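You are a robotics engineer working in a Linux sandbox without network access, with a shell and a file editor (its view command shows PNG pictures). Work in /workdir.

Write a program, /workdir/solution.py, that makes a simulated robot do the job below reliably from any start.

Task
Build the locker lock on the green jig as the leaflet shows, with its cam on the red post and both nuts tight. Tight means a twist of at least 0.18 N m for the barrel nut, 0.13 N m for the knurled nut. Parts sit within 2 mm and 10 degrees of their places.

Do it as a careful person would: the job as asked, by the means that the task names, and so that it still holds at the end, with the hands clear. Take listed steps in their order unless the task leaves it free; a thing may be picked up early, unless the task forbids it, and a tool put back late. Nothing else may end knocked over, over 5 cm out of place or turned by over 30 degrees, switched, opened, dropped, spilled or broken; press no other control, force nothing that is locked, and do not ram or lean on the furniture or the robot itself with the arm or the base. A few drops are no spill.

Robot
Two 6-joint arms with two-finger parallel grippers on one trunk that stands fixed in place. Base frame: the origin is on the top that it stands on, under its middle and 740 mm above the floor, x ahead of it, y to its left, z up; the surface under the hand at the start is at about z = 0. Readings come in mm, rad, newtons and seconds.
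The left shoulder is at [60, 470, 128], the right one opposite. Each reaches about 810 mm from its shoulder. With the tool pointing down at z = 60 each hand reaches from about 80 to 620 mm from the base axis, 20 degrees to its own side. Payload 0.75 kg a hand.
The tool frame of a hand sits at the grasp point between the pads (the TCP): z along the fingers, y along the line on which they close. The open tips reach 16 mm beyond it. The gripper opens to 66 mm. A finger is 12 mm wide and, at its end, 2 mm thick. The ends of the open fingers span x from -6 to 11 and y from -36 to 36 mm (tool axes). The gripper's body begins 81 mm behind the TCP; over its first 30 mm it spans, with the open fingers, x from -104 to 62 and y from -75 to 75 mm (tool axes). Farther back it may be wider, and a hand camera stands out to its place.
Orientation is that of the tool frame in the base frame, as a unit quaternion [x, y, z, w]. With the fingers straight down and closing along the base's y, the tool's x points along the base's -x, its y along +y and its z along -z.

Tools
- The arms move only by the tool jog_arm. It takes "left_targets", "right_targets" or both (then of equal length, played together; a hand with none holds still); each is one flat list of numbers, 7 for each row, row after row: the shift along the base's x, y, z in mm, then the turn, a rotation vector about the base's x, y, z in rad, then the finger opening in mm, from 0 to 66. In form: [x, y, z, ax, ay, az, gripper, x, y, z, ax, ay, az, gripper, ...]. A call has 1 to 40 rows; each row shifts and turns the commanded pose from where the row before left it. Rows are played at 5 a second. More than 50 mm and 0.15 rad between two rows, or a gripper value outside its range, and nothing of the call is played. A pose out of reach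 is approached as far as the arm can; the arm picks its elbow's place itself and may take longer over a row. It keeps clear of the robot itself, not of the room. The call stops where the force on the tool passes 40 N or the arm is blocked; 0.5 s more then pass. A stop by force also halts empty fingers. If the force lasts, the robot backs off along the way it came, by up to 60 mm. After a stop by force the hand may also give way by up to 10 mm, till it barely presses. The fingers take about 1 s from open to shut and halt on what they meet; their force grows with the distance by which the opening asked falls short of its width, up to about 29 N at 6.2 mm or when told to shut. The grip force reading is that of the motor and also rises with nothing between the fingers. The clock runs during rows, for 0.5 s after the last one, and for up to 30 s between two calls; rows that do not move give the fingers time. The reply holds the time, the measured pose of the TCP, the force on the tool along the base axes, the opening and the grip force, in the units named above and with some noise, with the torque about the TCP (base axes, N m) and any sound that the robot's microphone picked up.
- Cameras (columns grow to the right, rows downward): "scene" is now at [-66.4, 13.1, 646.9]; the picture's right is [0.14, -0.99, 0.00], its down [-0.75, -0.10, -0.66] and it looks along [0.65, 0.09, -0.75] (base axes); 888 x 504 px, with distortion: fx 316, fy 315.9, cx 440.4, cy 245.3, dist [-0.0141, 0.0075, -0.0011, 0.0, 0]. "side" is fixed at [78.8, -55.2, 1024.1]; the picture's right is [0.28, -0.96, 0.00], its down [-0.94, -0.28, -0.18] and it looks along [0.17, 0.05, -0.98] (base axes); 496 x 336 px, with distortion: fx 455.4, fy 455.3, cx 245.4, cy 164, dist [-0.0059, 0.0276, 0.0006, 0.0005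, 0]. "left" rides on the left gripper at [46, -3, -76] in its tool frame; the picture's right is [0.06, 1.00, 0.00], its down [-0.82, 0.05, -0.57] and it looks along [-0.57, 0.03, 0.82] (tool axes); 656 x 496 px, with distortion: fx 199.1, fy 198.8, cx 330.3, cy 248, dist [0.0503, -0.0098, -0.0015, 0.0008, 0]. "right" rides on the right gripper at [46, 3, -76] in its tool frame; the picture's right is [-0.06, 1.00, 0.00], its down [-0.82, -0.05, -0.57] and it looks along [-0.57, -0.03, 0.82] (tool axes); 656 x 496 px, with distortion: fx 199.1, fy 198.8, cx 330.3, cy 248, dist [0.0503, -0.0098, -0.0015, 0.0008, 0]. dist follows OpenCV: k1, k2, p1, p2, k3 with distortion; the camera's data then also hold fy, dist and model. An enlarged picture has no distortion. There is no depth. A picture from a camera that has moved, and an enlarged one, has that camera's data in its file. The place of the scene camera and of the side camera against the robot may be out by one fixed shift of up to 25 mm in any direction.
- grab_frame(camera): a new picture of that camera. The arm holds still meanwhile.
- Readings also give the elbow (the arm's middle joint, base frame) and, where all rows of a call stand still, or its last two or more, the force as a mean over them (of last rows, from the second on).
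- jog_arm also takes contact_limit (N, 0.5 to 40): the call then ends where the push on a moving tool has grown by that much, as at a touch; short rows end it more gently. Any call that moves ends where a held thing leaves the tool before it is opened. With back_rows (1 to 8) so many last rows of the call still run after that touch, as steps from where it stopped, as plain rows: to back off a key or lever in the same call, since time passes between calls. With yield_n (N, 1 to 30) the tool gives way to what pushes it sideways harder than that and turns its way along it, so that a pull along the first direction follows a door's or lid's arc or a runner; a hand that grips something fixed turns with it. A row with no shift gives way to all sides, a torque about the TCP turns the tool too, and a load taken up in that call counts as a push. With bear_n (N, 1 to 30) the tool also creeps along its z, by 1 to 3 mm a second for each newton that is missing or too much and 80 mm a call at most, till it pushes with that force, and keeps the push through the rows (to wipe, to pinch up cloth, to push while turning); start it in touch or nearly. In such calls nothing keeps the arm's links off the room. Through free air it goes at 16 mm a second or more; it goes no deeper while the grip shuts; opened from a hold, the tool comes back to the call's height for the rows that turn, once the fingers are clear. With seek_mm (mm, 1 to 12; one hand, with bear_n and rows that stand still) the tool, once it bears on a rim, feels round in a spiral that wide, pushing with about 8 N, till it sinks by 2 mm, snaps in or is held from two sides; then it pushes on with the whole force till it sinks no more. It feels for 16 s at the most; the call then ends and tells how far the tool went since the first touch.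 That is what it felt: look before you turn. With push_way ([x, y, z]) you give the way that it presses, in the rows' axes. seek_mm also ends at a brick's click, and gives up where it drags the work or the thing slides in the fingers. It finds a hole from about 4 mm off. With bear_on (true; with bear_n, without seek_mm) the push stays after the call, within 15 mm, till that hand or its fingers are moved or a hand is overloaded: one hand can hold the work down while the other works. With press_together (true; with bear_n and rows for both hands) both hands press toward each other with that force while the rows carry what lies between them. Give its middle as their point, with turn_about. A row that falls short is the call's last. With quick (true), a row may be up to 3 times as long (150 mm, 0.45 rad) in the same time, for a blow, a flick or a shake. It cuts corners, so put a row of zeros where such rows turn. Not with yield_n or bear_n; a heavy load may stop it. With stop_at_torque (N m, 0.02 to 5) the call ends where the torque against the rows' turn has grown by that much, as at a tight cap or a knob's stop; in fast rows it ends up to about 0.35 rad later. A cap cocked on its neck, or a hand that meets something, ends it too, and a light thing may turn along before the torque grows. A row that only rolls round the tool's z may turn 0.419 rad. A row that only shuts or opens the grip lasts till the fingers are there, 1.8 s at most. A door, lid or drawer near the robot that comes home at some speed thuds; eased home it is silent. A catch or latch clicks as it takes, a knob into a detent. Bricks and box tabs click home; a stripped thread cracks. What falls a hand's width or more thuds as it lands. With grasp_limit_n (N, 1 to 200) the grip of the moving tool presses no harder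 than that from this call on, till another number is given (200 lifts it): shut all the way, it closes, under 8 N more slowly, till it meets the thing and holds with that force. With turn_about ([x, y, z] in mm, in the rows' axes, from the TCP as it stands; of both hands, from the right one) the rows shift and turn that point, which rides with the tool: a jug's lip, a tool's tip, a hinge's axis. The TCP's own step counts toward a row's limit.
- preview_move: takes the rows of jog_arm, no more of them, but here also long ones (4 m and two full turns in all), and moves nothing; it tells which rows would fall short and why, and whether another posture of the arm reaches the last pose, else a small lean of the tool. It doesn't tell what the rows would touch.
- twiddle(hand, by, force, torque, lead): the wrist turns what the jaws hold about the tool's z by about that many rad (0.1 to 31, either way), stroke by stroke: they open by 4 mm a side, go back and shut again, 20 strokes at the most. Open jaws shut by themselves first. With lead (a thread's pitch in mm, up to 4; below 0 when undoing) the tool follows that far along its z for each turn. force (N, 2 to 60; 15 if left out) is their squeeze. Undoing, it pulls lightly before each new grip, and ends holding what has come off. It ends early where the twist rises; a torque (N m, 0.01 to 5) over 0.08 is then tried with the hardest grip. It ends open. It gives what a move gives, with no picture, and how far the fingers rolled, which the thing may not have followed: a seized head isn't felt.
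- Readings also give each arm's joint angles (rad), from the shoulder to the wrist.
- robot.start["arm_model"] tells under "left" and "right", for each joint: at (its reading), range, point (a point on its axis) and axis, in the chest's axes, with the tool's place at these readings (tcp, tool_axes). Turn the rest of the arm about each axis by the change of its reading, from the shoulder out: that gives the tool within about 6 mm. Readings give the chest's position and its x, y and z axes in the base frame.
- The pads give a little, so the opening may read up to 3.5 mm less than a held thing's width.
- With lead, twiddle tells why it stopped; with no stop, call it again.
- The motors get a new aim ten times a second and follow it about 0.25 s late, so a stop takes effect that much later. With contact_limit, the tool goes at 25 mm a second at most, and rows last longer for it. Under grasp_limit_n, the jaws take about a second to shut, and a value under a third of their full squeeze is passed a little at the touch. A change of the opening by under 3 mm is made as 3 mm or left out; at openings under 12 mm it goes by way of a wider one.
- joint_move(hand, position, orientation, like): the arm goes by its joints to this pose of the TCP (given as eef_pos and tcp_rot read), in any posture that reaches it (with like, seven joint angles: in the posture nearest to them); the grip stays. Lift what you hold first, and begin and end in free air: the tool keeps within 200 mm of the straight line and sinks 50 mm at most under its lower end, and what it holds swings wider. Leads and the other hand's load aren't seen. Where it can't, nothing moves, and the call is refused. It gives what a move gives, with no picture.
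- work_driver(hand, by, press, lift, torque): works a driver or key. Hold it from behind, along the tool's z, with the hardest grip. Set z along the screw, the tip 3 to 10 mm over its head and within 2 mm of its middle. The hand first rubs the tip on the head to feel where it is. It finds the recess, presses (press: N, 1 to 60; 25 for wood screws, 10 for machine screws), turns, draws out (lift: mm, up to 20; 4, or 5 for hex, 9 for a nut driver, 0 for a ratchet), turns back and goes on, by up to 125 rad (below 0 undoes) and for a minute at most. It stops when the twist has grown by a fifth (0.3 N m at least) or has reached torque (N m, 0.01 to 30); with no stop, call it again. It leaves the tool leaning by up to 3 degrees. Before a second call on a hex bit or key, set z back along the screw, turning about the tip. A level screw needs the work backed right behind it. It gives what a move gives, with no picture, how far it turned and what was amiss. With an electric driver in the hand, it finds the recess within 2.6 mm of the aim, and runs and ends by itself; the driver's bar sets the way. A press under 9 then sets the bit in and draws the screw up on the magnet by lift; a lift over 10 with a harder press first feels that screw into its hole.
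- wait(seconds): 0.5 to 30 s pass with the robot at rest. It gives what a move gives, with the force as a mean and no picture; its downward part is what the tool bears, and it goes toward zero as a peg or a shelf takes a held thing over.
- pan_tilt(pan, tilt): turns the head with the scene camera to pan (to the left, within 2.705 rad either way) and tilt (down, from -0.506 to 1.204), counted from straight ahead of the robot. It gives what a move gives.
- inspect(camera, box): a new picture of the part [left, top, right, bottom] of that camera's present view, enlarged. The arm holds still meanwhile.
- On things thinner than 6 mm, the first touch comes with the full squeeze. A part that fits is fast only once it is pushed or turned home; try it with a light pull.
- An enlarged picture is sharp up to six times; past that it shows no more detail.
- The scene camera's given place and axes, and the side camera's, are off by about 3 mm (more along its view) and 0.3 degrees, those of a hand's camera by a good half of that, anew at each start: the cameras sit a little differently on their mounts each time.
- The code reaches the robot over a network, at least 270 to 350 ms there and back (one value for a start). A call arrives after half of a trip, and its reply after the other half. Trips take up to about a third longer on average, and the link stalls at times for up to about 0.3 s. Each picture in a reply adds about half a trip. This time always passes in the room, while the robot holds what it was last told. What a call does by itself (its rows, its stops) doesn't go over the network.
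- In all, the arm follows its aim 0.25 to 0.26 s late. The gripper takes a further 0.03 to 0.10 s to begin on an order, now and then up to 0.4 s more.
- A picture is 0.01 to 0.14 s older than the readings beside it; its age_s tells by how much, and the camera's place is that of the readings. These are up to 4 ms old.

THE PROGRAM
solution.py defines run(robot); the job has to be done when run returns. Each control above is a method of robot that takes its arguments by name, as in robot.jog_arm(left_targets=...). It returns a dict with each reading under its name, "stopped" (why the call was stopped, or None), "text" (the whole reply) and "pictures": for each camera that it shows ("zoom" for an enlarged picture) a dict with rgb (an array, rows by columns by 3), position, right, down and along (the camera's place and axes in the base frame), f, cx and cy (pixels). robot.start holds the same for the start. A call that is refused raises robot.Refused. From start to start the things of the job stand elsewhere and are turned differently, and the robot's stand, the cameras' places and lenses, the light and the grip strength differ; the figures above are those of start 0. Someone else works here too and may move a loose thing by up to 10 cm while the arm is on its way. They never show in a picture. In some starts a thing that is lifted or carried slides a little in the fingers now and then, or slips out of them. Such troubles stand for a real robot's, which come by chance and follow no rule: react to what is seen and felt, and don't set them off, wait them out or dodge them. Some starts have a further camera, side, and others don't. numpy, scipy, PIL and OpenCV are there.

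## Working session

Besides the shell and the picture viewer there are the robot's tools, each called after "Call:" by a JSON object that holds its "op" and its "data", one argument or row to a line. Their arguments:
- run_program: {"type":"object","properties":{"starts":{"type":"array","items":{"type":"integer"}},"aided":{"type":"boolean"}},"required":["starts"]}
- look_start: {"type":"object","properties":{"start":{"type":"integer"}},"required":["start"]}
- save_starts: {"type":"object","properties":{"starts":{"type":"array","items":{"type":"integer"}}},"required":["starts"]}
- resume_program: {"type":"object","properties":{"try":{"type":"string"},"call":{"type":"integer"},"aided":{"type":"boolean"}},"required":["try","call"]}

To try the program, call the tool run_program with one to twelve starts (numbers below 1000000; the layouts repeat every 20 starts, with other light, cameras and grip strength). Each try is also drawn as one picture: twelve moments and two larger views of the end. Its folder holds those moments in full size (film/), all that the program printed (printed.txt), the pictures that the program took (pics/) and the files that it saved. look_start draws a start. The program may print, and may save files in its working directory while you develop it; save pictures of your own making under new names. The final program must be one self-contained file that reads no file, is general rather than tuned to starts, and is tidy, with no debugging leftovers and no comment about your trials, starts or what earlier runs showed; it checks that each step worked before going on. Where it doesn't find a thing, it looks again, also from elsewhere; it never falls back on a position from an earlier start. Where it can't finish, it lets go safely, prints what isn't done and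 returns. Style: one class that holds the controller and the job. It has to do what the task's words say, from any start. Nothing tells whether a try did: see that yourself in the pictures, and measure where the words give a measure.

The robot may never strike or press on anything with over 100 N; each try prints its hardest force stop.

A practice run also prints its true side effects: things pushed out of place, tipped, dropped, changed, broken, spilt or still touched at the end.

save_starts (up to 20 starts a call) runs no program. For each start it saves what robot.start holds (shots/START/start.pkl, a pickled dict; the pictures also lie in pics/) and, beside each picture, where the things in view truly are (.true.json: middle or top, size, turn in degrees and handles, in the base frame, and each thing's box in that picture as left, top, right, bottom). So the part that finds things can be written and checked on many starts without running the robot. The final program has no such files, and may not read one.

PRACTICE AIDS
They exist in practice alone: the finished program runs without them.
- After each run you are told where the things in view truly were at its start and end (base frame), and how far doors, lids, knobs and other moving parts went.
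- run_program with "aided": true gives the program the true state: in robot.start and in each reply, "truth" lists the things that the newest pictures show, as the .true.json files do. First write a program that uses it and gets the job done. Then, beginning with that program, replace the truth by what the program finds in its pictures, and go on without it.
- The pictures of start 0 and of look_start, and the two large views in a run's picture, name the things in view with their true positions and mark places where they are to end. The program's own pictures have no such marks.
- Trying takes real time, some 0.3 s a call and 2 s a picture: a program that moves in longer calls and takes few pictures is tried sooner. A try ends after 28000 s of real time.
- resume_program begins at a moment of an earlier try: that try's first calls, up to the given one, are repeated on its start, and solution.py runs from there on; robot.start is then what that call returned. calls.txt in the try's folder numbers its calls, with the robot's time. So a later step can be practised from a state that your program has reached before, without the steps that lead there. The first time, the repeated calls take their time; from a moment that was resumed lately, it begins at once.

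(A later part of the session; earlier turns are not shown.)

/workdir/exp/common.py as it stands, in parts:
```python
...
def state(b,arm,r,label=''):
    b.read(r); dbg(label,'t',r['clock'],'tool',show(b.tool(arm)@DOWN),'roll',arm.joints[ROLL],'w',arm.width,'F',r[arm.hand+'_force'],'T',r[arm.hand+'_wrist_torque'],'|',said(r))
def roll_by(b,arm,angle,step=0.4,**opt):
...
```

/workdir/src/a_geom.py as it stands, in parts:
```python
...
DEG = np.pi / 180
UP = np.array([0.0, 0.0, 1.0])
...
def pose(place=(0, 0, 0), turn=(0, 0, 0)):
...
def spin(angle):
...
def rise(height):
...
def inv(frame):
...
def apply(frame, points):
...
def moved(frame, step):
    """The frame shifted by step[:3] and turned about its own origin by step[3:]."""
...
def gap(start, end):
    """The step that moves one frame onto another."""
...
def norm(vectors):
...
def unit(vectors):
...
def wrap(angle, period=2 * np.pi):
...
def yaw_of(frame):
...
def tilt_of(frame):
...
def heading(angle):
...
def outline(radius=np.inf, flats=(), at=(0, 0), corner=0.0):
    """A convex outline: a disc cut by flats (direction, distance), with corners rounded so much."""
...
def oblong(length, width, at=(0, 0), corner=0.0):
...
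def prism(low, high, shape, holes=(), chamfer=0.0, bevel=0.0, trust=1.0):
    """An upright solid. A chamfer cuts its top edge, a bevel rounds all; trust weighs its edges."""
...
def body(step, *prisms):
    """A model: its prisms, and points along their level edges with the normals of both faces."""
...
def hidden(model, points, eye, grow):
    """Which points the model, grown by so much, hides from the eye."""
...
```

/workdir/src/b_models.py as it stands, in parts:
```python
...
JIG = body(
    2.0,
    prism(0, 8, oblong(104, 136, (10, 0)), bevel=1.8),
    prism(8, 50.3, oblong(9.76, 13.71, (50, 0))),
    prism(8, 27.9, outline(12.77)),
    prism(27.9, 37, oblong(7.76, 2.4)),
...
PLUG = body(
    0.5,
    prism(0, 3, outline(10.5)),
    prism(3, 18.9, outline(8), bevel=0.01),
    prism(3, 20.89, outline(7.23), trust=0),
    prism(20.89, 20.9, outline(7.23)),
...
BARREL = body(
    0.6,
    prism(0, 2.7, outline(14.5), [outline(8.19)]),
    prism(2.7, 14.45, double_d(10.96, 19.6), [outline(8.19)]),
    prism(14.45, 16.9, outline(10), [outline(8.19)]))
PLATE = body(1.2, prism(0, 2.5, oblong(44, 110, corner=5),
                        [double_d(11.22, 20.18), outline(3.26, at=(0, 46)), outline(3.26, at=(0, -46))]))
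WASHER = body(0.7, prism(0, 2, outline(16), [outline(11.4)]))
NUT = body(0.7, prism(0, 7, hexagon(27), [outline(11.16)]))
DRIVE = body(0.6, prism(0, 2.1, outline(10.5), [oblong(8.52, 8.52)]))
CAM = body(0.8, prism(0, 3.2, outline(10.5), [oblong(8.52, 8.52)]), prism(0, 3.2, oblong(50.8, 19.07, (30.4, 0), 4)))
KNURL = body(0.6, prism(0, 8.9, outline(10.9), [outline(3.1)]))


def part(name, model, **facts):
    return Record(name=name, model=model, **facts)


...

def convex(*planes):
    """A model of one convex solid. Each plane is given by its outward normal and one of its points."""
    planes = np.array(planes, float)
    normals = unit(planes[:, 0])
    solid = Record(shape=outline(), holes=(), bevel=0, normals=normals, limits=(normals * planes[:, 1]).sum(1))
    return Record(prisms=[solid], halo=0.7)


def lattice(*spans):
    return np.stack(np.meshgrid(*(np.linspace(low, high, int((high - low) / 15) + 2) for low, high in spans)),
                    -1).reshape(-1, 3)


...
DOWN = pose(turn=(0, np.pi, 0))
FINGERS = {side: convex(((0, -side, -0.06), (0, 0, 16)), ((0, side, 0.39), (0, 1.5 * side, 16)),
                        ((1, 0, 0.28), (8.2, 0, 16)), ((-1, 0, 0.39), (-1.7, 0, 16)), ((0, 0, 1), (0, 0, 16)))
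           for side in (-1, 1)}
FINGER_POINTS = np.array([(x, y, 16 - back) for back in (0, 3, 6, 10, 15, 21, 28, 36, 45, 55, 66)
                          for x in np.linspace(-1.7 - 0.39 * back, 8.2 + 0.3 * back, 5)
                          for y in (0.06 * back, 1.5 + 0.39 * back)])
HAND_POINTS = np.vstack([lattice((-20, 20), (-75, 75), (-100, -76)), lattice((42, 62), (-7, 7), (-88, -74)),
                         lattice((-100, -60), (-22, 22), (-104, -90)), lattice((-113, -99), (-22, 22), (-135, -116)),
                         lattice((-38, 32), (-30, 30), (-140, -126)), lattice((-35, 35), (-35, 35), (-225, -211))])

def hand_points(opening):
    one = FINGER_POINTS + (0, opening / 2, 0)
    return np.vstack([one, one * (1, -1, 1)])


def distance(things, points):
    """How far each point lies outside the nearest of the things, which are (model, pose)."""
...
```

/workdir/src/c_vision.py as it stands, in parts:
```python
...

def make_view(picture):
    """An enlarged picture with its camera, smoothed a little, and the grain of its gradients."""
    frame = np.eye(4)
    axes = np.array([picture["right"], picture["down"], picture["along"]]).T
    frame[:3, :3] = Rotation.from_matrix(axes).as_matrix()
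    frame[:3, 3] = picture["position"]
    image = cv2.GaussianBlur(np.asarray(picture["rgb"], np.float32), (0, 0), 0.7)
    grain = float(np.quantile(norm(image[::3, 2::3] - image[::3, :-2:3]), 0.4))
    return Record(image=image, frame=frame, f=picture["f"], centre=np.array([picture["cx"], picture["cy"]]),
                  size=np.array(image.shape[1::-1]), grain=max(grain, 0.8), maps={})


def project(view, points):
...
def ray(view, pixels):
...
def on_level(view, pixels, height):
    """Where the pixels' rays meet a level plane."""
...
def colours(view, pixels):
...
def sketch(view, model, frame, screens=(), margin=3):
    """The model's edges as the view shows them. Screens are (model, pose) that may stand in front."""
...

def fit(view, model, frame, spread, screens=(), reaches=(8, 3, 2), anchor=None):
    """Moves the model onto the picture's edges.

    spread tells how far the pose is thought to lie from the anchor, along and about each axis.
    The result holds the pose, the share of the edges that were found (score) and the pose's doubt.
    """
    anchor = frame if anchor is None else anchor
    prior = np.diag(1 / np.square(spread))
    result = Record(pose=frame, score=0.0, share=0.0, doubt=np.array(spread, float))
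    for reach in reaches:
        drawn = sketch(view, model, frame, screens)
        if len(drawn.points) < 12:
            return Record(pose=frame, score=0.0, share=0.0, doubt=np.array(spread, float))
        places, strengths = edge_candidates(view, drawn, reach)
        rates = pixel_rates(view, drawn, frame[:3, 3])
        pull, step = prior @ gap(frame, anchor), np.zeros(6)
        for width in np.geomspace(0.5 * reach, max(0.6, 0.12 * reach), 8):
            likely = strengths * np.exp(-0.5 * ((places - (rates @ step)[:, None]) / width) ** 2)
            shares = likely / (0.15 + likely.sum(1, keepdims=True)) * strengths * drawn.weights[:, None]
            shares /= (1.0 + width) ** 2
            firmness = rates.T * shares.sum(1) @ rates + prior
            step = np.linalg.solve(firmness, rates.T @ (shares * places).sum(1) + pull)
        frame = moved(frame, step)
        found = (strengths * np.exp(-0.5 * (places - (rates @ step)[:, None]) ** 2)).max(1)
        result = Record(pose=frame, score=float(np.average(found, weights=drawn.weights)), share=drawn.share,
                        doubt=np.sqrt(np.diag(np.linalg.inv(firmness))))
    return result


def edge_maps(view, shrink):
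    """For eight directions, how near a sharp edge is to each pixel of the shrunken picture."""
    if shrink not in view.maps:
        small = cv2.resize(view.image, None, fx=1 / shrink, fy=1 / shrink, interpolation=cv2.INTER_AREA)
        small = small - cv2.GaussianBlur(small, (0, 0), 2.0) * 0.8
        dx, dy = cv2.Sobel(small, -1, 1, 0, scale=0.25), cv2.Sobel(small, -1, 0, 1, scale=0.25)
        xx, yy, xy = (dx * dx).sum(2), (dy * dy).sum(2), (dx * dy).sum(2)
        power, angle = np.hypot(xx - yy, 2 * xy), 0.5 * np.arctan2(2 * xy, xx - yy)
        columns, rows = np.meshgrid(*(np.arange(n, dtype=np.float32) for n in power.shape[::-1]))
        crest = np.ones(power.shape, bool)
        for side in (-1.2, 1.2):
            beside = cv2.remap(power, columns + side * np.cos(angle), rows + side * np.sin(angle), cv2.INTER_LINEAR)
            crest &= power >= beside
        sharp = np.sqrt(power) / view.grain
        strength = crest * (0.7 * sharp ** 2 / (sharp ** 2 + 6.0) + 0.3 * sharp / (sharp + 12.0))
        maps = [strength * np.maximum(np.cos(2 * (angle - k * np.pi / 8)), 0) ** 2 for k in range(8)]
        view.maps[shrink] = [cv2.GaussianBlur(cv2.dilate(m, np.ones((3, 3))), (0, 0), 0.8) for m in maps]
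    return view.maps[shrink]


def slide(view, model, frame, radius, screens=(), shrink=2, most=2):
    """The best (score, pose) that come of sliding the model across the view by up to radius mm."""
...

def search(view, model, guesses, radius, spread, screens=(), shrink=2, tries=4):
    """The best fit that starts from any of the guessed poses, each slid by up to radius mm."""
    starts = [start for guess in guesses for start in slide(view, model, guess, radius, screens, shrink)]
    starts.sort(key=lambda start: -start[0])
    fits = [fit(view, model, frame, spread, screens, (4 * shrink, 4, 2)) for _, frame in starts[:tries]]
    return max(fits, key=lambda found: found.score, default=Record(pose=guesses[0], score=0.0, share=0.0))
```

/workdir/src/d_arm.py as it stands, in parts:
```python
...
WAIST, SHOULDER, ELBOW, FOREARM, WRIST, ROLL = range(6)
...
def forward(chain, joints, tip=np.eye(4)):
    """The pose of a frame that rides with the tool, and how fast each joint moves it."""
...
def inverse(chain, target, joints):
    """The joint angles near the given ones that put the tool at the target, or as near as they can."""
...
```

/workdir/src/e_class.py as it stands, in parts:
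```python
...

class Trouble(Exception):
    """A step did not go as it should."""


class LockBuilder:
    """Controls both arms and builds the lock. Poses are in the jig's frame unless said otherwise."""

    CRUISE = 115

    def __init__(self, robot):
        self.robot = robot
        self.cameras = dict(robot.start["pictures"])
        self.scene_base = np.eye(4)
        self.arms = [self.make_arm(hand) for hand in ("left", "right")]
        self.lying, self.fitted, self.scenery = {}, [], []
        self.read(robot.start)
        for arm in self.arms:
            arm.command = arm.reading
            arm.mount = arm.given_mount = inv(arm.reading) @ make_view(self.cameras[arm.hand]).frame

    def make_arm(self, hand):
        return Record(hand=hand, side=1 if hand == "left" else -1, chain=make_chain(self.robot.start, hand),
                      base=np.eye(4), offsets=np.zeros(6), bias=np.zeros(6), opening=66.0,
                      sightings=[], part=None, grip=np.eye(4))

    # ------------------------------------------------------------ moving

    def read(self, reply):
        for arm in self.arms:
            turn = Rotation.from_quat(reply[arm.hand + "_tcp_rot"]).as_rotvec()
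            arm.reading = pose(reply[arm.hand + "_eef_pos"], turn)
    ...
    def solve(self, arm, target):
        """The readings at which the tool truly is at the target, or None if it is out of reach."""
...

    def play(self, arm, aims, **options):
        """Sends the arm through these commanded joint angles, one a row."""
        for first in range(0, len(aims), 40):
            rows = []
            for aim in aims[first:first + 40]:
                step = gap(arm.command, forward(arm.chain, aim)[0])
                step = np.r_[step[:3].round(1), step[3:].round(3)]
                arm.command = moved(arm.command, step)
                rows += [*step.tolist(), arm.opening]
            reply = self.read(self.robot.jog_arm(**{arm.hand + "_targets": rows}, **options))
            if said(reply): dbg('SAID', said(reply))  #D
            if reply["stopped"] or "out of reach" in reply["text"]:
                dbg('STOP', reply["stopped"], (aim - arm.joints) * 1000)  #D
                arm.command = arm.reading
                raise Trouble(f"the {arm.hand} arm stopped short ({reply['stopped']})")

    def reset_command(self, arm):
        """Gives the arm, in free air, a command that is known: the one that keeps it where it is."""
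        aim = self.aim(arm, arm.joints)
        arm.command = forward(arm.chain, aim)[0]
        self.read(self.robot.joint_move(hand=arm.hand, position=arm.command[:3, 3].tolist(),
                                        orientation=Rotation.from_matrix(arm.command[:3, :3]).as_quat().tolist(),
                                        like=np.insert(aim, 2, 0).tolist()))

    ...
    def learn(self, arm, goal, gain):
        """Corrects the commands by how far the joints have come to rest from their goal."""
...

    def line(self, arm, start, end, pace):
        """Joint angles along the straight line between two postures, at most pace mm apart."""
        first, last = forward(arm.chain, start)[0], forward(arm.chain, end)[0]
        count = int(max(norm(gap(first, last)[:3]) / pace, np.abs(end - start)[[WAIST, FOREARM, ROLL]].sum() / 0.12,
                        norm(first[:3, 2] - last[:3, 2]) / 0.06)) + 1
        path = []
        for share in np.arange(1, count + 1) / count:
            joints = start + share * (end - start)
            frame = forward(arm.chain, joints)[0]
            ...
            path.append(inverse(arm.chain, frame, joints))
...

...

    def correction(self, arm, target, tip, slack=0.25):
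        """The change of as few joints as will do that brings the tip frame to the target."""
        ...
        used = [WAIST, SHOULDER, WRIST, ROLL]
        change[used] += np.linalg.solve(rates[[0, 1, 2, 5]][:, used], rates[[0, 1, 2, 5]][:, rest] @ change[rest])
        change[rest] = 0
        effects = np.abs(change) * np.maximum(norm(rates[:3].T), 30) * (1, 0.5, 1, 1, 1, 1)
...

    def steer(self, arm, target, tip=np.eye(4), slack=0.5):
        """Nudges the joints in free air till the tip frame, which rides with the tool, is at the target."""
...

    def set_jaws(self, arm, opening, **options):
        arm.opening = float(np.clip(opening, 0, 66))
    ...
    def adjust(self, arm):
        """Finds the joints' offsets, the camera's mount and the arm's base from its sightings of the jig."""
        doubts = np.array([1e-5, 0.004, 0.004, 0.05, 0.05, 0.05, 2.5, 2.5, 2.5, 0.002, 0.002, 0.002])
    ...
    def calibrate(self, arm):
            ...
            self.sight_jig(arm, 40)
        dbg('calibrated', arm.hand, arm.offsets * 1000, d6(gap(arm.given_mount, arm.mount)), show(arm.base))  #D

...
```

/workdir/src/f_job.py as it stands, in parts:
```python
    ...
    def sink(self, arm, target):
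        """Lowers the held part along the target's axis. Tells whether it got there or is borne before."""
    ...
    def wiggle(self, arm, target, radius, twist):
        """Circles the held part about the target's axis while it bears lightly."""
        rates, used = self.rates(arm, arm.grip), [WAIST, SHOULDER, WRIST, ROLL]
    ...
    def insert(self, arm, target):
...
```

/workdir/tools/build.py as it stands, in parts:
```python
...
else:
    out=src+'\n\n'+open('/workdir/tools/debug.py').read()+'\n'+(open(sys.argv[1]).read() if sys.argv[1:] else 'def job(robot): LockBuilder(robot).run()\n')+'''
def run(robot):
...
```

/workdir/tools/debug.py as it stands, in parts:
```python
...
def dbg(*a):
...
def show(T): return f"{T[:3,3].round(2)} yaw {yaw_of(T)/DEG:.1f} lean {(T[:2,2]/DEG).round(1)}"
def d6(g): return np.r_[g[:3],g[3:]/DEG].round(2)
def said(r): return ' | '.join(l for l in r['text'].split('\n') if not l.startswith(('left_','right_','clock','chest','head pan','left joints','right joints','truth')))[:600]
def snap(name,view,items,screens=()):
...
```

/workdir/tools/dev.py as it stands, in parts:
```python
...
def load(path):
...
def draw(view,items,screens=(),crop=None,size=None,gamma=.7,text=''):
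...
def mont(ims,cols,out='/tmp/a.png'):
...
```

View /tmp/a.png

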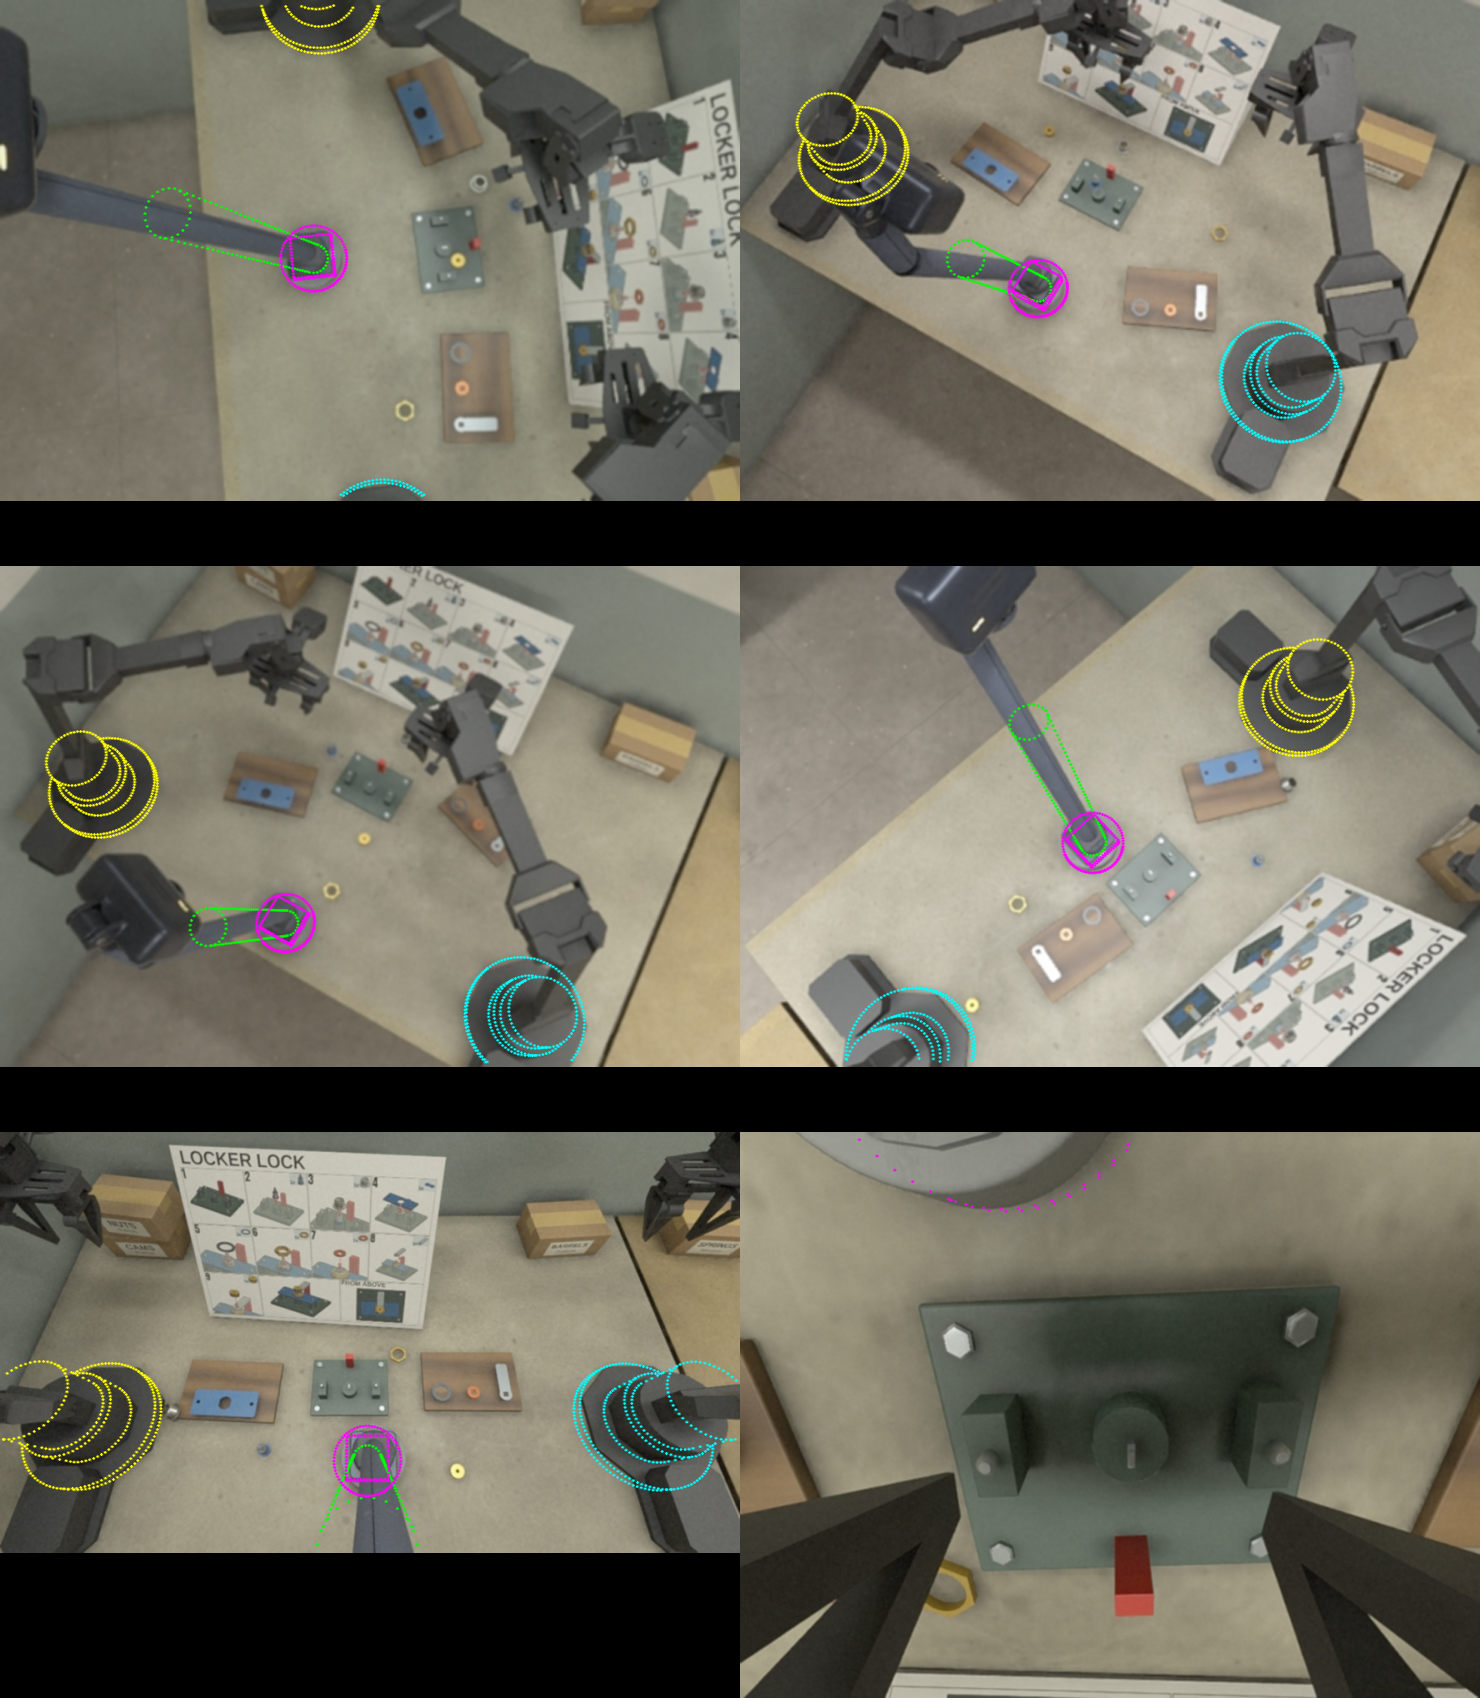

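```bash
cd /workdir && cat > /tmp/t.py <<'E'
import sys; sys.path.insert(0,'/workdir/tools')
from dev import *
def fixed(f):
    v=load(f); j=json.load(open(f+'.true.json')); j=j if isinstance(j,list) else j.get('things',j)
    t=[t for t in j if t['name']=='door plate'][0]; b=np.array(t['box']); v.frame[:3,3]-=on_level(v,(b[:2]+b[2:])/2,20)-t['centre']; return v
v=fixed('shots/13/pics/000_side'); 
for px in ((905-740,262),(965-740,265),(1020-740,273)):
    r=ray(v,np.array(px)*496/740); e=v.frame[:3,3]; print('mast',e+r*(-e[1]/r[1]))
v=load('runs/008_start4/pics/006_zoom'); print('wall',on_level(v,(np.array([[78,1260],[30,1355],[350,1388]])-[0,1132])*888/740,0))
ims=[]
for s in (1,3,4,9):
    L=pickle.load(open(f'runs/008_start{s}/log.pkl','rb')); T={}
    for e in L:
        for t in (e[2].get('truth') or []) if isinstance(e[2],dict) else []: T.setdefault(t['name'],t)
    v=load(f'runs/008_start{s}/pics/006_zoom'); t=T['leaflet']
    LEAF=body(6,prism(-1,0,oblong(297,420,(148.5,0))))
    g=pose((*t['centre'][:2],0))@spin((t['yaw']+90)*DEG)@pose((-96,0,0),(0,-63*DEG,0))
    f=search(v,LEAF,[g],40,(20,20,20,.01,.03,.05)); print(f.score,f.pose[:3,3]-g[:3,3],tilt_of(f.pose)/DEG)
    it=[(LEAF,f.pose)]
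    B=body(4,prism(0,10,oblong(110,170)))
    for n in ('washer board','locker parts board'):
        t=T[n]; g=pose((*t['centre'][:2],0))@spin((t['yaw']+90)*DEG); f=search(v,B,[g],40,(20,20,20,.001,.001,.05)); print('   ',f.score,f.pose[:3,3]-g[:3,3],t['size']); it.append((B,f.pose))
    ims.append(draw(v,it,size=700))
mont(ims,2)
E
python /tmp/t.py
```

```text
mast [-162.36    0.    572.92]
mast [-105.36    0.    414.03]
mast [-26.79   0.   166.74]
wall [[418.74 636.21   0.  ]
 [190.46 644.29   0.  ]
 [125.01  31.07   0.  ]]
0.8996965328592831 [-11.49  10.28  21.14] 59.253994631647316
    0.8152761175950894 [-9.17 10.2  12.94] [170.0, 110.0, 19.0]
    0.7204368537893597 [-8.31 10.62 12.82] [170.0, 110.0, 20.0]
0.9360482318121576 [-5.54 -0.24 14.35] 60.95624916448557
    0.9170624910620193 [-5.15  0.34  9.91] [170.0, 110.0, 19.0]
    0.840628594171775 [-8.28 -1.5  11.11] [170.0, 110.0, 20.0]
0.8444024681765646 [10.07 -4.09  8.68] 59.889282726840904
    0.7957932632919478 [-0.46 -9.96  6.18] [170.0, 110.0, 19.0]
    0.741279449365665 [-1.22 -7.63  4.24] [170.0, 110.0, 20.0]
0.8290052257108909 [2.08 4.16 7.26] 63.50990231891773
    0.8530541875898616 [-6.6   3.54 15.87] [170.0, 110.0, 19.0]
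    0.8595267547786086 [-6.92  3.71 12.8 ] [170.0, 110.0, 20.0]
```

View /tmp/a.png

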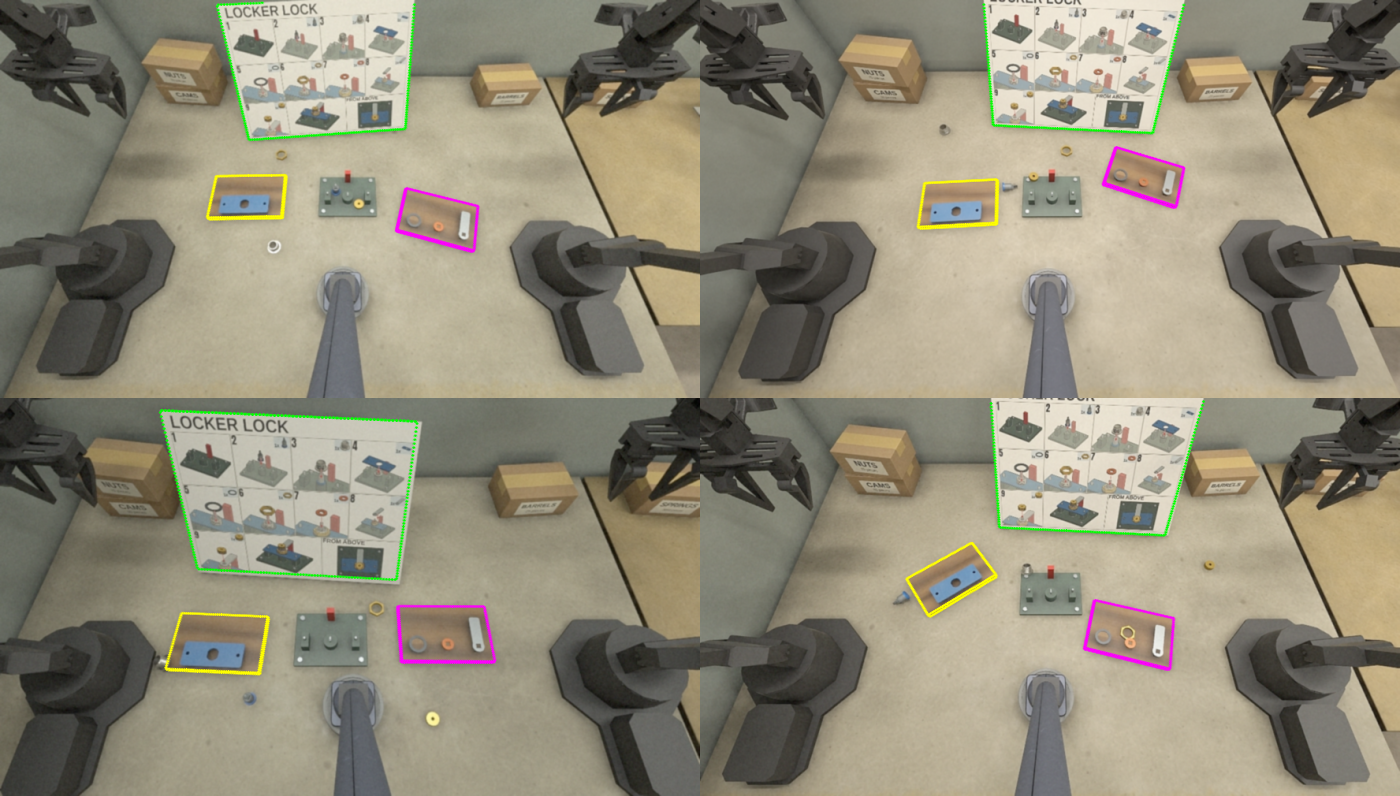

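```bash
cd /workdir && mkdir -p old && cp -r src old/src1 && python - <<'E'
s=open('src/b_models.py').read()
a=s.index('def part(name'); b=s.index('def convex(')
s=s[:a]+'''BOARD = body(3.0, prism(0, 10, oblong(110, 170)))
# The leaflet's origin is the middle of its lower edge, with x up the sheet.
LEAFLET = body(6.0, prism(-1, 0, oblong(297, 420, (148.5, 0))), prism(-90, -2, oblong(297, 420, (148.5, 0)), trust=0))
LEAFLET_LEAN = pose(turn=(0, -62 * DEG, 0))
BLOCK = body(50.0, prism(-400, 0, oblong(2000, 2000)))

# The robot's own stand, in its base frame: the camera's mast and the feet of the arms.
STAND = [(body(8.0, solid), frame) for solid, frame in (
    (prism(0, 25, outline(53)), pose()),
    (prism(0, 55, oblong(68, 68)), pose()),
    (prism(0, 400, outline(23)), pose((0, 0, 30), (0, -0.26, 0))),
    *[(solid, pose((60, y, 0))) for y in (-470, 470) for solid in (
        prism(0, 22, outline(103)), prism(0, 150, outline(66)), prism(0, 70, oblong(150, 110, (-130, 0))))])]


def make_part(name, model, period, tilts=(), jaws=None, flips=True, stand=0.0, pitch=0.0, torque=0.0, **facts):
    """A part with what is known of it.

    period: the turn after which it looks the same, 0 if it is round. tilts: those at which it may rest.
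    jaws: the turns of the jaws against it that meet its flats. flips: either side may be up.
    stand: how high its stand holds it over its board. pitch, torque: of a nut; the torque is the reading
    to tighten it to, which includes the wrist's friction. seat: the height of its underside in the lock.
    entry: the height at which it can first catch. past: the height under which it has found its way.
    width, pinch, reach: how wide it is gripped, at which of its points, and with which of the tool's.
    tint: its colour, see tints().
    """
    middle = (model.points.min(0) + model.points.max(0)) / 2
    size = norm(model.points - middle).max()
    level = [spin(turn) for turn in np.arange(0, max(period * DEG - 0.01, 0.01), min(15 * DEG, 5.5 / size))]
    askew = [spin(way) @ pose(turn=(0, tilt * DEG, 0)) @ turn for tilt in tilts
             for way in np.linspace(0, 2 * np.pi, int(20 * np.sin(tilt * DEG)) + 2, endpoint=False)
             for turn in level[::max(1, len(level) // 2)]]
    return Record(name=name, model=model, period=period * DEG, middle=middle, size=size, level=level,
                  askew=askew or level, points=model.points[::len(model.points) // 90], jaws=jaws, flips=flips,
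                  stand=stand, pitch=pitch, torque=torque, **facts)


# In the leaflet's order.
PARTS = (
    make_part("plug", PLUG, 90, tilts=(25, 75, 99, 120), flips=False, seat=27.6, entry=39, past=31,
              width=16, pinch=(0, 0, 12), reach=(3.3, 0, 11), tint=(-0.4, 0.47)),
    make_part("barrel", BARREL, 180, tilts=(18, 36, 85, 106, 180), jaws=(0, 180), flips=False, seat=30.9, entry=49,
              past=34, width=19.6, pinch=(0, 0, 10), reach=(3.3, 0, 11), tint=(0.0, 0.04)),
    make_part("door plate", PLATE, 180, jaws=(90, 270), stand=10, seat=33.6, entry=47.8, past=35.5,
              width=44, pinch=(0, 0, 1.2), reach=(3.3, 0, 12.5), tint=(-0.44, 0.49)),
    make_part("large washer", WASHER, 0, tilts=(25,), stand=9, seat=36.1, entry=47.8, past=41,
              width=32, pinch=(0, 0, 1), reach=(3.3, 0, 13), tint=(-0.04, 0.15)),
    make_part("barrel nut", NUT, 60, tilts=(25, 90), jaws=range(30, 360, 60), pitch=1.5, torque=0.40, seat=38.2,
              entry=47.8, past=47.5, width=27, pinch=(0, 0, 4), reach=(0, 0, 13.5), tint=(0.14, -0.5)),
    make_part("drive washer", DRIVE, 90, tilts=(30,), stand=9, seat=48.7, entry=53.6, past=51,
              width=21, pinch=(0, 0, 1), reach=(3.3, 0, 13), tint=(0.48, -0.29)),
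    make_part("cam", CAM, 360, jaws=(0, 180), stand=9, seat=50.7, entry=53.6, past=52.2,
              width=19.1, pinch=(14, 0, 1.6), reach=(3.3, 0, 12.5), tint=(-0.08, 0.17)),
    make_part("knurled nut", KNURL, 0, tilts=(15, 35, 90), pitch=1.0, torque=0.30, seat=53.9, entry=63.1, past=63,
              width=21.8, pinch=(0, 0, 5), reach=(0, 0, 13.5), tint=(0.14, -0.55)))


'''+s[b:]
s=s.replace("KNURL = body(0.6, prism(0, 8.9, outline(10.9), [outline(3.1)]))\n\n\n","KNURL = body(0.6, prism(0, 8.9, outline(10.9), [outline(3.1)]))\n\n")
s=s.replace('''def hand_points(opening):
    one = FINGER_POINTS + (0, opening / 2, 0)
    return np.vstack([one, one * (1, -1, 1)])
''','''def finger_points(*openings):
    one = np.vstack([FINGER_POINTS + (0, opening / 2, 0) for opening in openings])
    return np.vstack([one, one * (1, -1, 1)])


def make_grip(part, turn, pitch=0.0):
    """The part's pose in the tool frame, with the jaws turned about its axis and the tool pitched off it."""
    return pose(part.reach, (0, pitch, 0)) @ inv(DOWN) @ spin(-turn) @ inv(pose(part.pinch))


def around(point, radius):
    return np.asarray(point) + radius * heading(np.arange(8) * np.pi / 4)
''')
s=s.replace("int((high - low) / 15) + 2","int((high - low) / 22) + 2")
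open('src/b_models.py','w').write(s)

s=open('src/c_vision.py').read()
s=s.replace('''    grain = float(np.quantile(norm(image[::3, 2::3] - image[::3, :-2:3]), 0.4))
''','').replace('grain=max(grain, 0.8), maps={})','grain=grain_of(image), maps={})')
s=s.replace('''def make_view(picture):
    """An enlarged picture with its camera, smoothed a little, and the grain of its gradients."""''','''def grain_of(image):
    steps = norm(image[::3, 2::3] - image[::3, :-2:3])
    return max(float(np.quantile(np.r_[steps[steps > 0], 0], 0.4)), 0.8)


def make_view(picture):
    """A picture with its camera, smoothed a little."""''')
s=s.replace("result = Record(pose=frame, score=0.0, share=0.0, doubt=np.array(spread, float))\n    for reach","for reach").replace("return Record(pose=frame, score=0.0, share=0.0, doubt=np.array(spread, float))","return Record(pose=frame, score=0.0)")
a=s.index("        found = (strengths * np.exp"); b=s.index("def edge_maps")
s=s[:a]+'''    found = (strengths * np.exp(-0.5 * (places - (rates @ step)[:, None]) ** 2)).max(1)
    return Record(pose=frame, score=float(np.average(found, weights=drawn.weights)) * min(1, drawn.share / least))


'''+s[b:]
s=s.replace("reaches=(8, 3, 2), anchor=None):","reaches=(8, 3, 2), least=0.3):").replace('''    spread tells how far the pose is thought to lie from the anchor, along and about each axis.
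    The result holds the pose, the share of the edges that were found (score) and the pose's doubt.
    """
    anchor = frame if anchor is None else anchor
    prior = np.diag(1 / np.square(spread))
''','''    spread tells how far off the pose may be, along and about each axis. The result holds the pose and a
    score: the share of the edges in view that were found, cut if under the least share is in view.
    """
    anchor, prior = frame, np.diag(1 / np.square(spread))
''')
a=s.index("def search(")
s=s[:a]+'''def best(fits):
    return max(fits, key=lambda found: found.score)


def search(view, model, guesses, radius, spread, screens=(), shrink=2, tries=4, least=0.3):
    """The best fit that starts from any of the guessed poses, each slid by up to radius mm."""
    starts = [start for guess in guesses for start in slide(view, model, guess, radius, screens, shrink)]
    starts.sort(key=lambda start: -start[0])
    return best([Record(pose=guesses[0], score=0.0)]
                + [fit(view, model, frame, spread, screens, (4 * shrink, 4, 2), least) for _, frame in starts[:tries]])


def recognise(view, part, place, radius, screens, heights=(0,), unsure=6.0):
    """The best fit of the part near the place, level or not. Its height is unsure by so many mm."""
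    middle, fits = apply(place, part.middle), []
    for attitudes, rises, lean in ((part.level, heights, 0.003), (part.askew + [place], (0,), 0.15)):
        guesses = [pose(middle + up * UP - apply(attitude, part.middle)) @ attitude
                   for attitude in attitudes for up in rises]
        spread = (9, 9, unsure, lean, lean, 0.15)
        found = search(view, part.model, guesses, radius, spread, screens, tries=8)
        fits.append(best(fit(view, part.model, found.pose @ turn, spread, screens, (5, 3, 2))
                         for turn in part.level[:12]))
    level, askew = fits
    if part.flips and askew.pose[2, 2] < 0:
        askew.pose = askew.pose @ pose((0, 0, part.model.height), (np.pi, 0, 0))
    return askew if askew.score > level.score + 0.05 and tilt_of(askew.pose) > 0.06 else level


def top_view(views, low, high):
    """Pictures from one eye, redrawn as if it looked straight down, with a pixel for each mm of table."""
    eye, size = views[0].frame[:3, 3], np.subtract(high, low).astype(int)
    top = Record(image=np.zeros((*size[::-1], 3), np.float32), frame=pose(eye, (np.pi, 0, 0)), f=eye[2],
                 centre=np.array([eye[0] - low[0], high[1] - eye[1]]), size=size, maps={})
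    ground = on_level(top, np.stack(np.meshgrid(*map(np.arange, size)), -1), 0)
    for view in views:
        pixels = project(view, ground)
        inside = ((pixels >= 0) & (pixels <= view.size - 1)).all(-1)
        top.image[inside] = colours(view, pixels)[inside]
    top.seen, top.grain = top.image.any(-1), grain_of(top.image)
    top.table = np.median(tints(top.image[top.seen], 0), 0)
    return top


def tints(image, table):
    """Colours apart from their brightness: the logarithms of red and blue over green, less the table's."""
    logs = np.log(image + 6)
    return logs[..., ::2] - logs[..., 1:2] - table


def likeness(seen, tint):
    """How like the tint (0 to 1) the seen ones are, allowing for paler and deeper shades."""
    tint = np.array(tint)
    nearest = np.clip(seen @ tint / (tint @ tint), 0.5, 1.5)[..., None] * tint
    return np.exp(-0.5 * (norm(seen - nearest) / (0.06 + 0.08 * norm(tint))) ** 2)


def tint_of(view, part, place, table):
    """The tint that the view shows where the part would be."""
    eye = apply(inv(place), view.frame[:3, 3])
    spots = np.vstack([part.model.points - depth * part.model.walls for depth in (1.0, 2.5)])
    spots = spots[hidden(part.model, spots + 0.3 * (spots - eye), eye, -0.5)]
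    return np.median(tints(colours(view, project(view, apply(place, spots))), table), 0)


def open_ground(top, covers, grounds):
    """Where the top view shows neither a thing that covers the table nor an edge of one that parts lie on."""
    mask = cv2.erode(top.seen.astype(np.uint8), np.ones((7, 7)))
    for model, frame in covers:
        hull = cv2.convexHull(project(top, apply(frame, model.points)).clip(-9000, 9000).astype(np.int32))
        cv2.fillConvexPoly(mask, hull, 0)
        cv2.polylines(mask, [hull], True, 0, 7)
    for model, frame in grounds:
        for pixel in sketch(top, model, frame).pixels.round().astype(int).tolist():
            cv2.circle(mask, pixel, 4, 0, -1)
    return mask


def peaks(promise, count, apart):
    """The pixels of the highest peaks with their heights."""
    for _ in range(count):
        _, height, _, pixel = cv2.minMaxLoc(promise)
        cv2.circle(promise, pixel, apart, 0, -1)
        yield pixel, height


def promise_of(top, tint, mask):
    """How much each place looks like a small thing of the tint: edges of all directions beside that colour."""
    logs = np.log(top.image + 30)
    dx, dy = cv2.Sobel(logs, -1, 1, 0, scale=0.25), cv2.Sobel(logs, -1, 0, 1, scale=0.25)
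    power = (dx * dx + dy * dy).sum(2)
    like = likeness(tints(cv2.GaussianBlur(top.image, (0, 0), 0.8), top.table), tint).astype(np.float32)
    weight = mask * cv2.dilate(cv2.blur(like, (2, 2)), np.ones((3, 3))) * power / (power + 0.03) ** 2
    xx, yy, xy = (cv2.GaussianBlur(weight * (a * b).sum(2), (0, 0), 9) for a, b in ((dx, dx), (dy, dy), (dx, dy)))
    return xx + yy - np.hypot(xx - yy, 2 * xy)


'''
open('src/c_vision.py','w').write(s)

s=open('src/e_class.py').read()
s=s.replace('''class Trouble(Exception):
    """A step did not go as it should."""


''','').replace("raise Trouble","raise RuntimeError")
a=s.index('    """Controls both'); b=s.index("    def make_arm")
s=s[:a]+'''    """Controls both arms and builds the lock.

    Poses are in the jig's frame unless said otherwise. A step that goes wrong raises RuntimeError.
    """

    def __init__(self, robot):
        self.robot = robot
        self.cameras = {name: make_view(picture) for name, picture in robot.start["pictures"].items()}
        self.head, self.scene_base = self.cameras["scene"].frame, np.eye(4)
        self.arms = [self.make_arm(hand) for hand in ("left", "right")]
        self.room, self.stand, self.leaflets, self.boards, self.stands = [], [], [], [], []
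        self.lying, self.fitted, self.tried = {}, [], []
        self.read(robot.start)
        for arm in self.arms:
            arm.command = arm.reading
            arm.mount = arm.given_mount = inv(arm.reading) @ self.cameras[arm.hand].frame

'''+s[b:]
s=s.replace("sightings=[], part=None, grip=np.eye(4))","sightings=[], part=None, grip=np.eye(4), parked=False)")
a=s.index("    def play("); b=s.index("    def reset_command")
s=s[:a]+'''    def jog(self, arm, steps, **options):
        """Plays steps of the commanded pose and keeps track of it."""
        rows = [value for step in steps for value in (*step.tolist(), arm.opening)]
        reply = self.read(self.robot.jog_arm(**{arm.hand + "_targets": rows}, **options))
        if said(reply): dbg('SAID', said(reply))  #D
        arm.parked = False
        for step in steps:
            arm.command = moved(arm.command, step)
        if reply["stopped"] or "out of reach" in reply["text"]:
            arm.command = forward(arm.chain, self.aim(arm, arm.joints))[0]
            if "torque grew" not in str(reply["stopped"]):
                raise RuntimeError(f"the {arm.hand} arm did not get there: {reply['stopped'] or 'out of reach'}")
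        return reply

    def play(self, arm, aims, **options):
        """Sends the arm through these commanded joint angles."""
        steps, command = [], arm.command
        for aim in aims:
            step = gap(command, forward(arm.chain, aim)[0])
            count = int(max(norm(step[:3]) / 48, norm(step[3:]) / 0.145)) + 1
            for _ in range(count):
                steps.append(np.r_[(step[:3] / count).round(1), (step[3:] / count).round(3)])
                command = moved(command, steps[-1])
        for first in range(0, len(steps), 40):
            self.jog(arm, steps[first:first + 40], **options)

    def roll(self, arm, angle, pace=0.4, **options):
        """Rolls the tool about its own axis."""
        count = int(abs(angle) / pace) + 1
        step = np.r_[0, 0, 0, arm.command[:3, 2] * angle / count].round(4)
        return self.jog(arm, [step] * count, **options)

'''+s[b:]
a=s.index("    def line("); b=s.index("    def correction(")
s=s[:a]+'''    def route(self, arm, goals, pace):
        """Joint angles along straight lines through the postures, at most pace mm apart."""
        if any(goal is None for goal in goals):
            raise RuntimeError(f"a pose is out of the {arm.hand} arm's reach")
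        path = []
        for start, end in zip([arm.joints, *goals], goals):
            first, last = forward(arm.chain, start)[0], forward(arm.chain, end)[0]
            turn = np.abs(end - start)[[WAIST, FOREARM, ROLL]].sum()
            count = int(max(norm((last - first)[:3, 3]) / pace, turn / 0.12, norm((last - first)[:3, 2]) / 0.06)) + 1
            for share in np.arange(1, count + 1) / count:
                joints = start + share * (end - start)
                frame = forward(arm.chain, joints)[0]
                frame[:3, 3] = first[:3, 3] + share * (last - first)[:3, 3]
                path.append(inverse(arm.chain, frame, joints))
        return path

    def follow(self, arm, path):
        ways, aims = np.zeros(6), []
        for before, joints in zip([arm.joints, *path], path):
            ways = np.clip(ways + joints - before, -0.003, 0.003)
            aims.append(self.aim(arm, joints, np.fix(ways / 0.002)))
        self.play(arm, aims + aims[-1:] * 2)
        self.learn(arm, path[-1], 0.1)
        dbg('  glide', len(aims), d6(gap(self.tool(arm, path[-1]), self.tool(arm))), (arm.bias * 1000).round())  #D

    def glide(self, arm, *targets, pace=20):
        """Moves the tool along straight lines through the poses."""
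        self.follow(arm, self.route(arm, [self.solve(arm, target) for target in targets], pace))

'''+s[b:]
a=s.index("    def set_jaws(")
s=s[:a]+'''    def sink(self, arm, target, tip=np.eye(4)):
        """Lowers the tip frame in small steps to the target, or till something bears it."""
        stalls = 0
        while (height := (self.tool(arm) @ tip - target)[2, 3]) > 0.5 and stalls < 2:
            step = min(height + 0.3, 2.0 + stalls)
            change = self.correction(arm, rise(height - step) @ target, tip)
            self.play(arm, [self.aim(arm, arm.joints + change, change)])
            stalls = stalls + 1 if (self.tool(arm) @ tip - target)[2, 3] > height - 0.35 else 0
            dbg('  sink', (change * 1000).round(), d6(gap(target, self.tool(arm) @ tip)), self.robot.last[arm.hand + '_force'][2])  #D

    def set_jaws(self, arm, opening, **options):
        arm.opening = float(np.clip(opening, 0, 66))
        self.play(arm, [self.aim(arm, arm.joints)] * (4 if opening else 7), **options)

'''
s=s.replace("change[used] += np.linalg.solve(rates[[0, 1, 2, 5]][:, used], rates[[0, 1, 2, 5]][:, rest] @ change[rest])\n        change[rest] = 0","""instead = np.linalg.solve(rates[[0, 1, 2, 5]][:, used], rates[[0, 1, 2, 5]][:, rest] @ change[rest])
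        if np.abs(instead).max() < 0.045:
            change[used] += instead
            change[rest] = 0""")
open('src/e_class.py','w').write(s)
E
cat > src/f_plan.py <<'E'
    # ------------------------------------------------------------ keeping clear

    def loose(self):
        return [(part.model, self.lying[part.name]) for part in PARTS if part.name in self.lying]

    def obstacles(self):
        return (self.room + self.stand + self.leaflets + self.boards + self.stands + [(JIG, np.eye(4))]
                + self.fitted + self.loose())

    def shoulder(self, arm):
        return apply(arm.base, arm.chain.points[SHOULDER])

    def crowding(self, arm, postures, points, room=5.0):
        """How near the arm comes to things in these postures: a cost, and the least distance to spare.

        The points, in the tool frame, stand for the fingers and what they hold, and should have that much room.
        """
        shoulder, tips, links, own = self.shoulder(arm), [], [], []
        for joints in postures:
            tool = self.tool(arm, joints)
            hand, wrist = apply(tool, HAND_POINTS), apply(tool, (0, 0, -200))
            out = unit((wrist - shoulder) * (1, 1, 0))
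            upper = np.sin(joints[SHOULDER]) * out + np.cos(joints[SHOULDER]) * UP
            elbow = shoulder + 300 * upper - 20 * out
            corners = elbow + np.outer((-50, 50), np.cross(UP, out))
            tips.append(apply(tool, points))
            links.append(np.vstack([hand, corners, np.linspace(wrist, elbow, 8)[:6]]))
            own.append(norm(hand - shoulder - np.outer(((hand - shoulder) @ upper).clip(0, 300), upper)) - 50)
        things = self.obstacles()
        tips = distance(things, np.array(tips))
        links = np.hstack([distance(things, np.array(links)) - np.r_[[6] * (len(HAND_POINTS) + 2), [45] * 6], own])
        costs = (np.maximum(room - tips, 0) ** 2).sum(1) / room ** 2 + np.maximum(15 - links.min(1), 0) ** 2 / 40
        return costs.max(), min(tips.min(), links.min())

    def via(self, arm, joints, height, radii):
        """A posture near this one with the tool straight down, at least that high, and between the radii."""
        shoulder, place = self.shoulder(arm) * (1, 1, 0), self.tool(arm, joints)[:3, 3]
        out = place * (1, 1, 0) - shoulder
        place = shoulder + unit(out) * np.clip(norm(out), *radii) + max(place[2], height) * UP
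        result = self.solve(arm, pose(place, (0, 0, np.arctan2(out[1], out[0]))) @ DOWN)
        return None if result is None else np.r_[result[:ROLL], joints[ROLL]]

    def travel(self, arm, target):
        """Takes the tool to the target on the lowest clear way: straight, or on an arc about the waist."""
        goal, points = self.solve(arm, target), finger_points(max(arm.opening, arm.width))
        if arm.part:
            points = np.vstack([points, apply(arm.grip, arm.part.points)])
        ways = []
        for height, radii in ((0, None), (65, (230, 560)), (110, (280, 550)), (110, (280, 330)), (170, (280, 520)),
                              (170, (280, 330))):
            vias = [self.via(arm, joints, height, radii) for joints in (arm.joints, goal)] if radii else []
            if all(via is not None for via in vias):
                path = self.route(arm, [*(np.linspace(*vias, 5) if vias else ()), goal], 30)
                ways.append((*self.crowding(arm, path, points, 12.0), path))
                if ways[-1][0] <= self.crowding(arm, [arm.joints, goal], points, 12.0)[0] + 0.05:
                    break
        cost, spare, path = min(ways, key=lambda way: way[0])
        dbg('  travel', arm.hand, len(ways), cost, spare)  #D
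        if spare < min(self.crowding(arm, [arm.joints], points)[1], 0) - 3:
            raise RuntimeError(f"the {arm.hand} arm has no clear way")
        self.follow(arm, path)

    def park(self, *arms):
        for arm in arms:
            if not arm.parked:
                self.travel(arm, arm.base @ pose((345, 470 * arm.side, 175)) @ DOWN)
                arm.parked = True

    def make_way(self, arm):
        self.park(*(other for other in self.arms if other is not arm))

    # ------------------------------------------------------------ seeing

    def view(self, arm, points):
        """An enlarged picture of the points, from the arm's hand camera or, with no arm, the scene camera."""
        camera = arm.hand if arm else "scene"
        whole = self.cameras[camera]
        whole.frame = self.tool(arm) @ arm.mount if arm else self.scene_base @ self.head
        pixels = np.clip(project(whole, points), 0, whole.size)
        half = whole.size / 2 * max((np.ptp(pixels, axis=0) / whole.size).max(), 1 / 4 if arm else 1 / 6)
        middle = np.clip((pixels.min(0) + pixels.max(0)) / 2, half, whole.size - half)
        box = np.r_[middle - half, middle + half].round(2).tolist()
        view = make_view(self.robot.inspect(camera=camera, box=box)["pictures"]["zoom"])
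        view.frame = whole.frame
        return view

    def overview(self, arm, low, high):
        """A top view of the table between two corners, made of four enlarged pictures."""
        xs, ys = np.linspace(low, high, 3).T
        return top_view([self.view(arm, [(x, y, 0) for x in xs[i:i + 2] for y in ys[j:j + 2]])
                         for i in (1, 0) for j in (0, 1)], low, high)

    def screens(self, arm):
        """What may stand between a camera and the thing that it looks for."""
        things = [(JIG, np.eye(4))] + self.fitted + self.loose()
        if arm:
            things += [(FINGERS[side], self.tool(arm) @ pose((0, side * arm.width / 2, 0))) for side in (-1, 1)]
        return things

    def turn_head(self, pan, tilt):
        self.read(self.robot.pan_tilt(pan=pan, tilt=tilt))
        self.head = make_view(self.robot.grab_frame(camera="scene")["pictures"]["scene"]).frame

    def find_jig(self):
        """Finds the jig by its red post, and makes its frame the one that counts."""
        for pan, tilt in ((0, 1.1), (0.45, 1.0), (-0.45, 1.0)):
            self.turn_head(pan, tilt)
            top = self.overview(None, (0, -400), (600, 400))
            red = likeness(tints(top.image, top.table), (1.0, 0.0)) * top.seen
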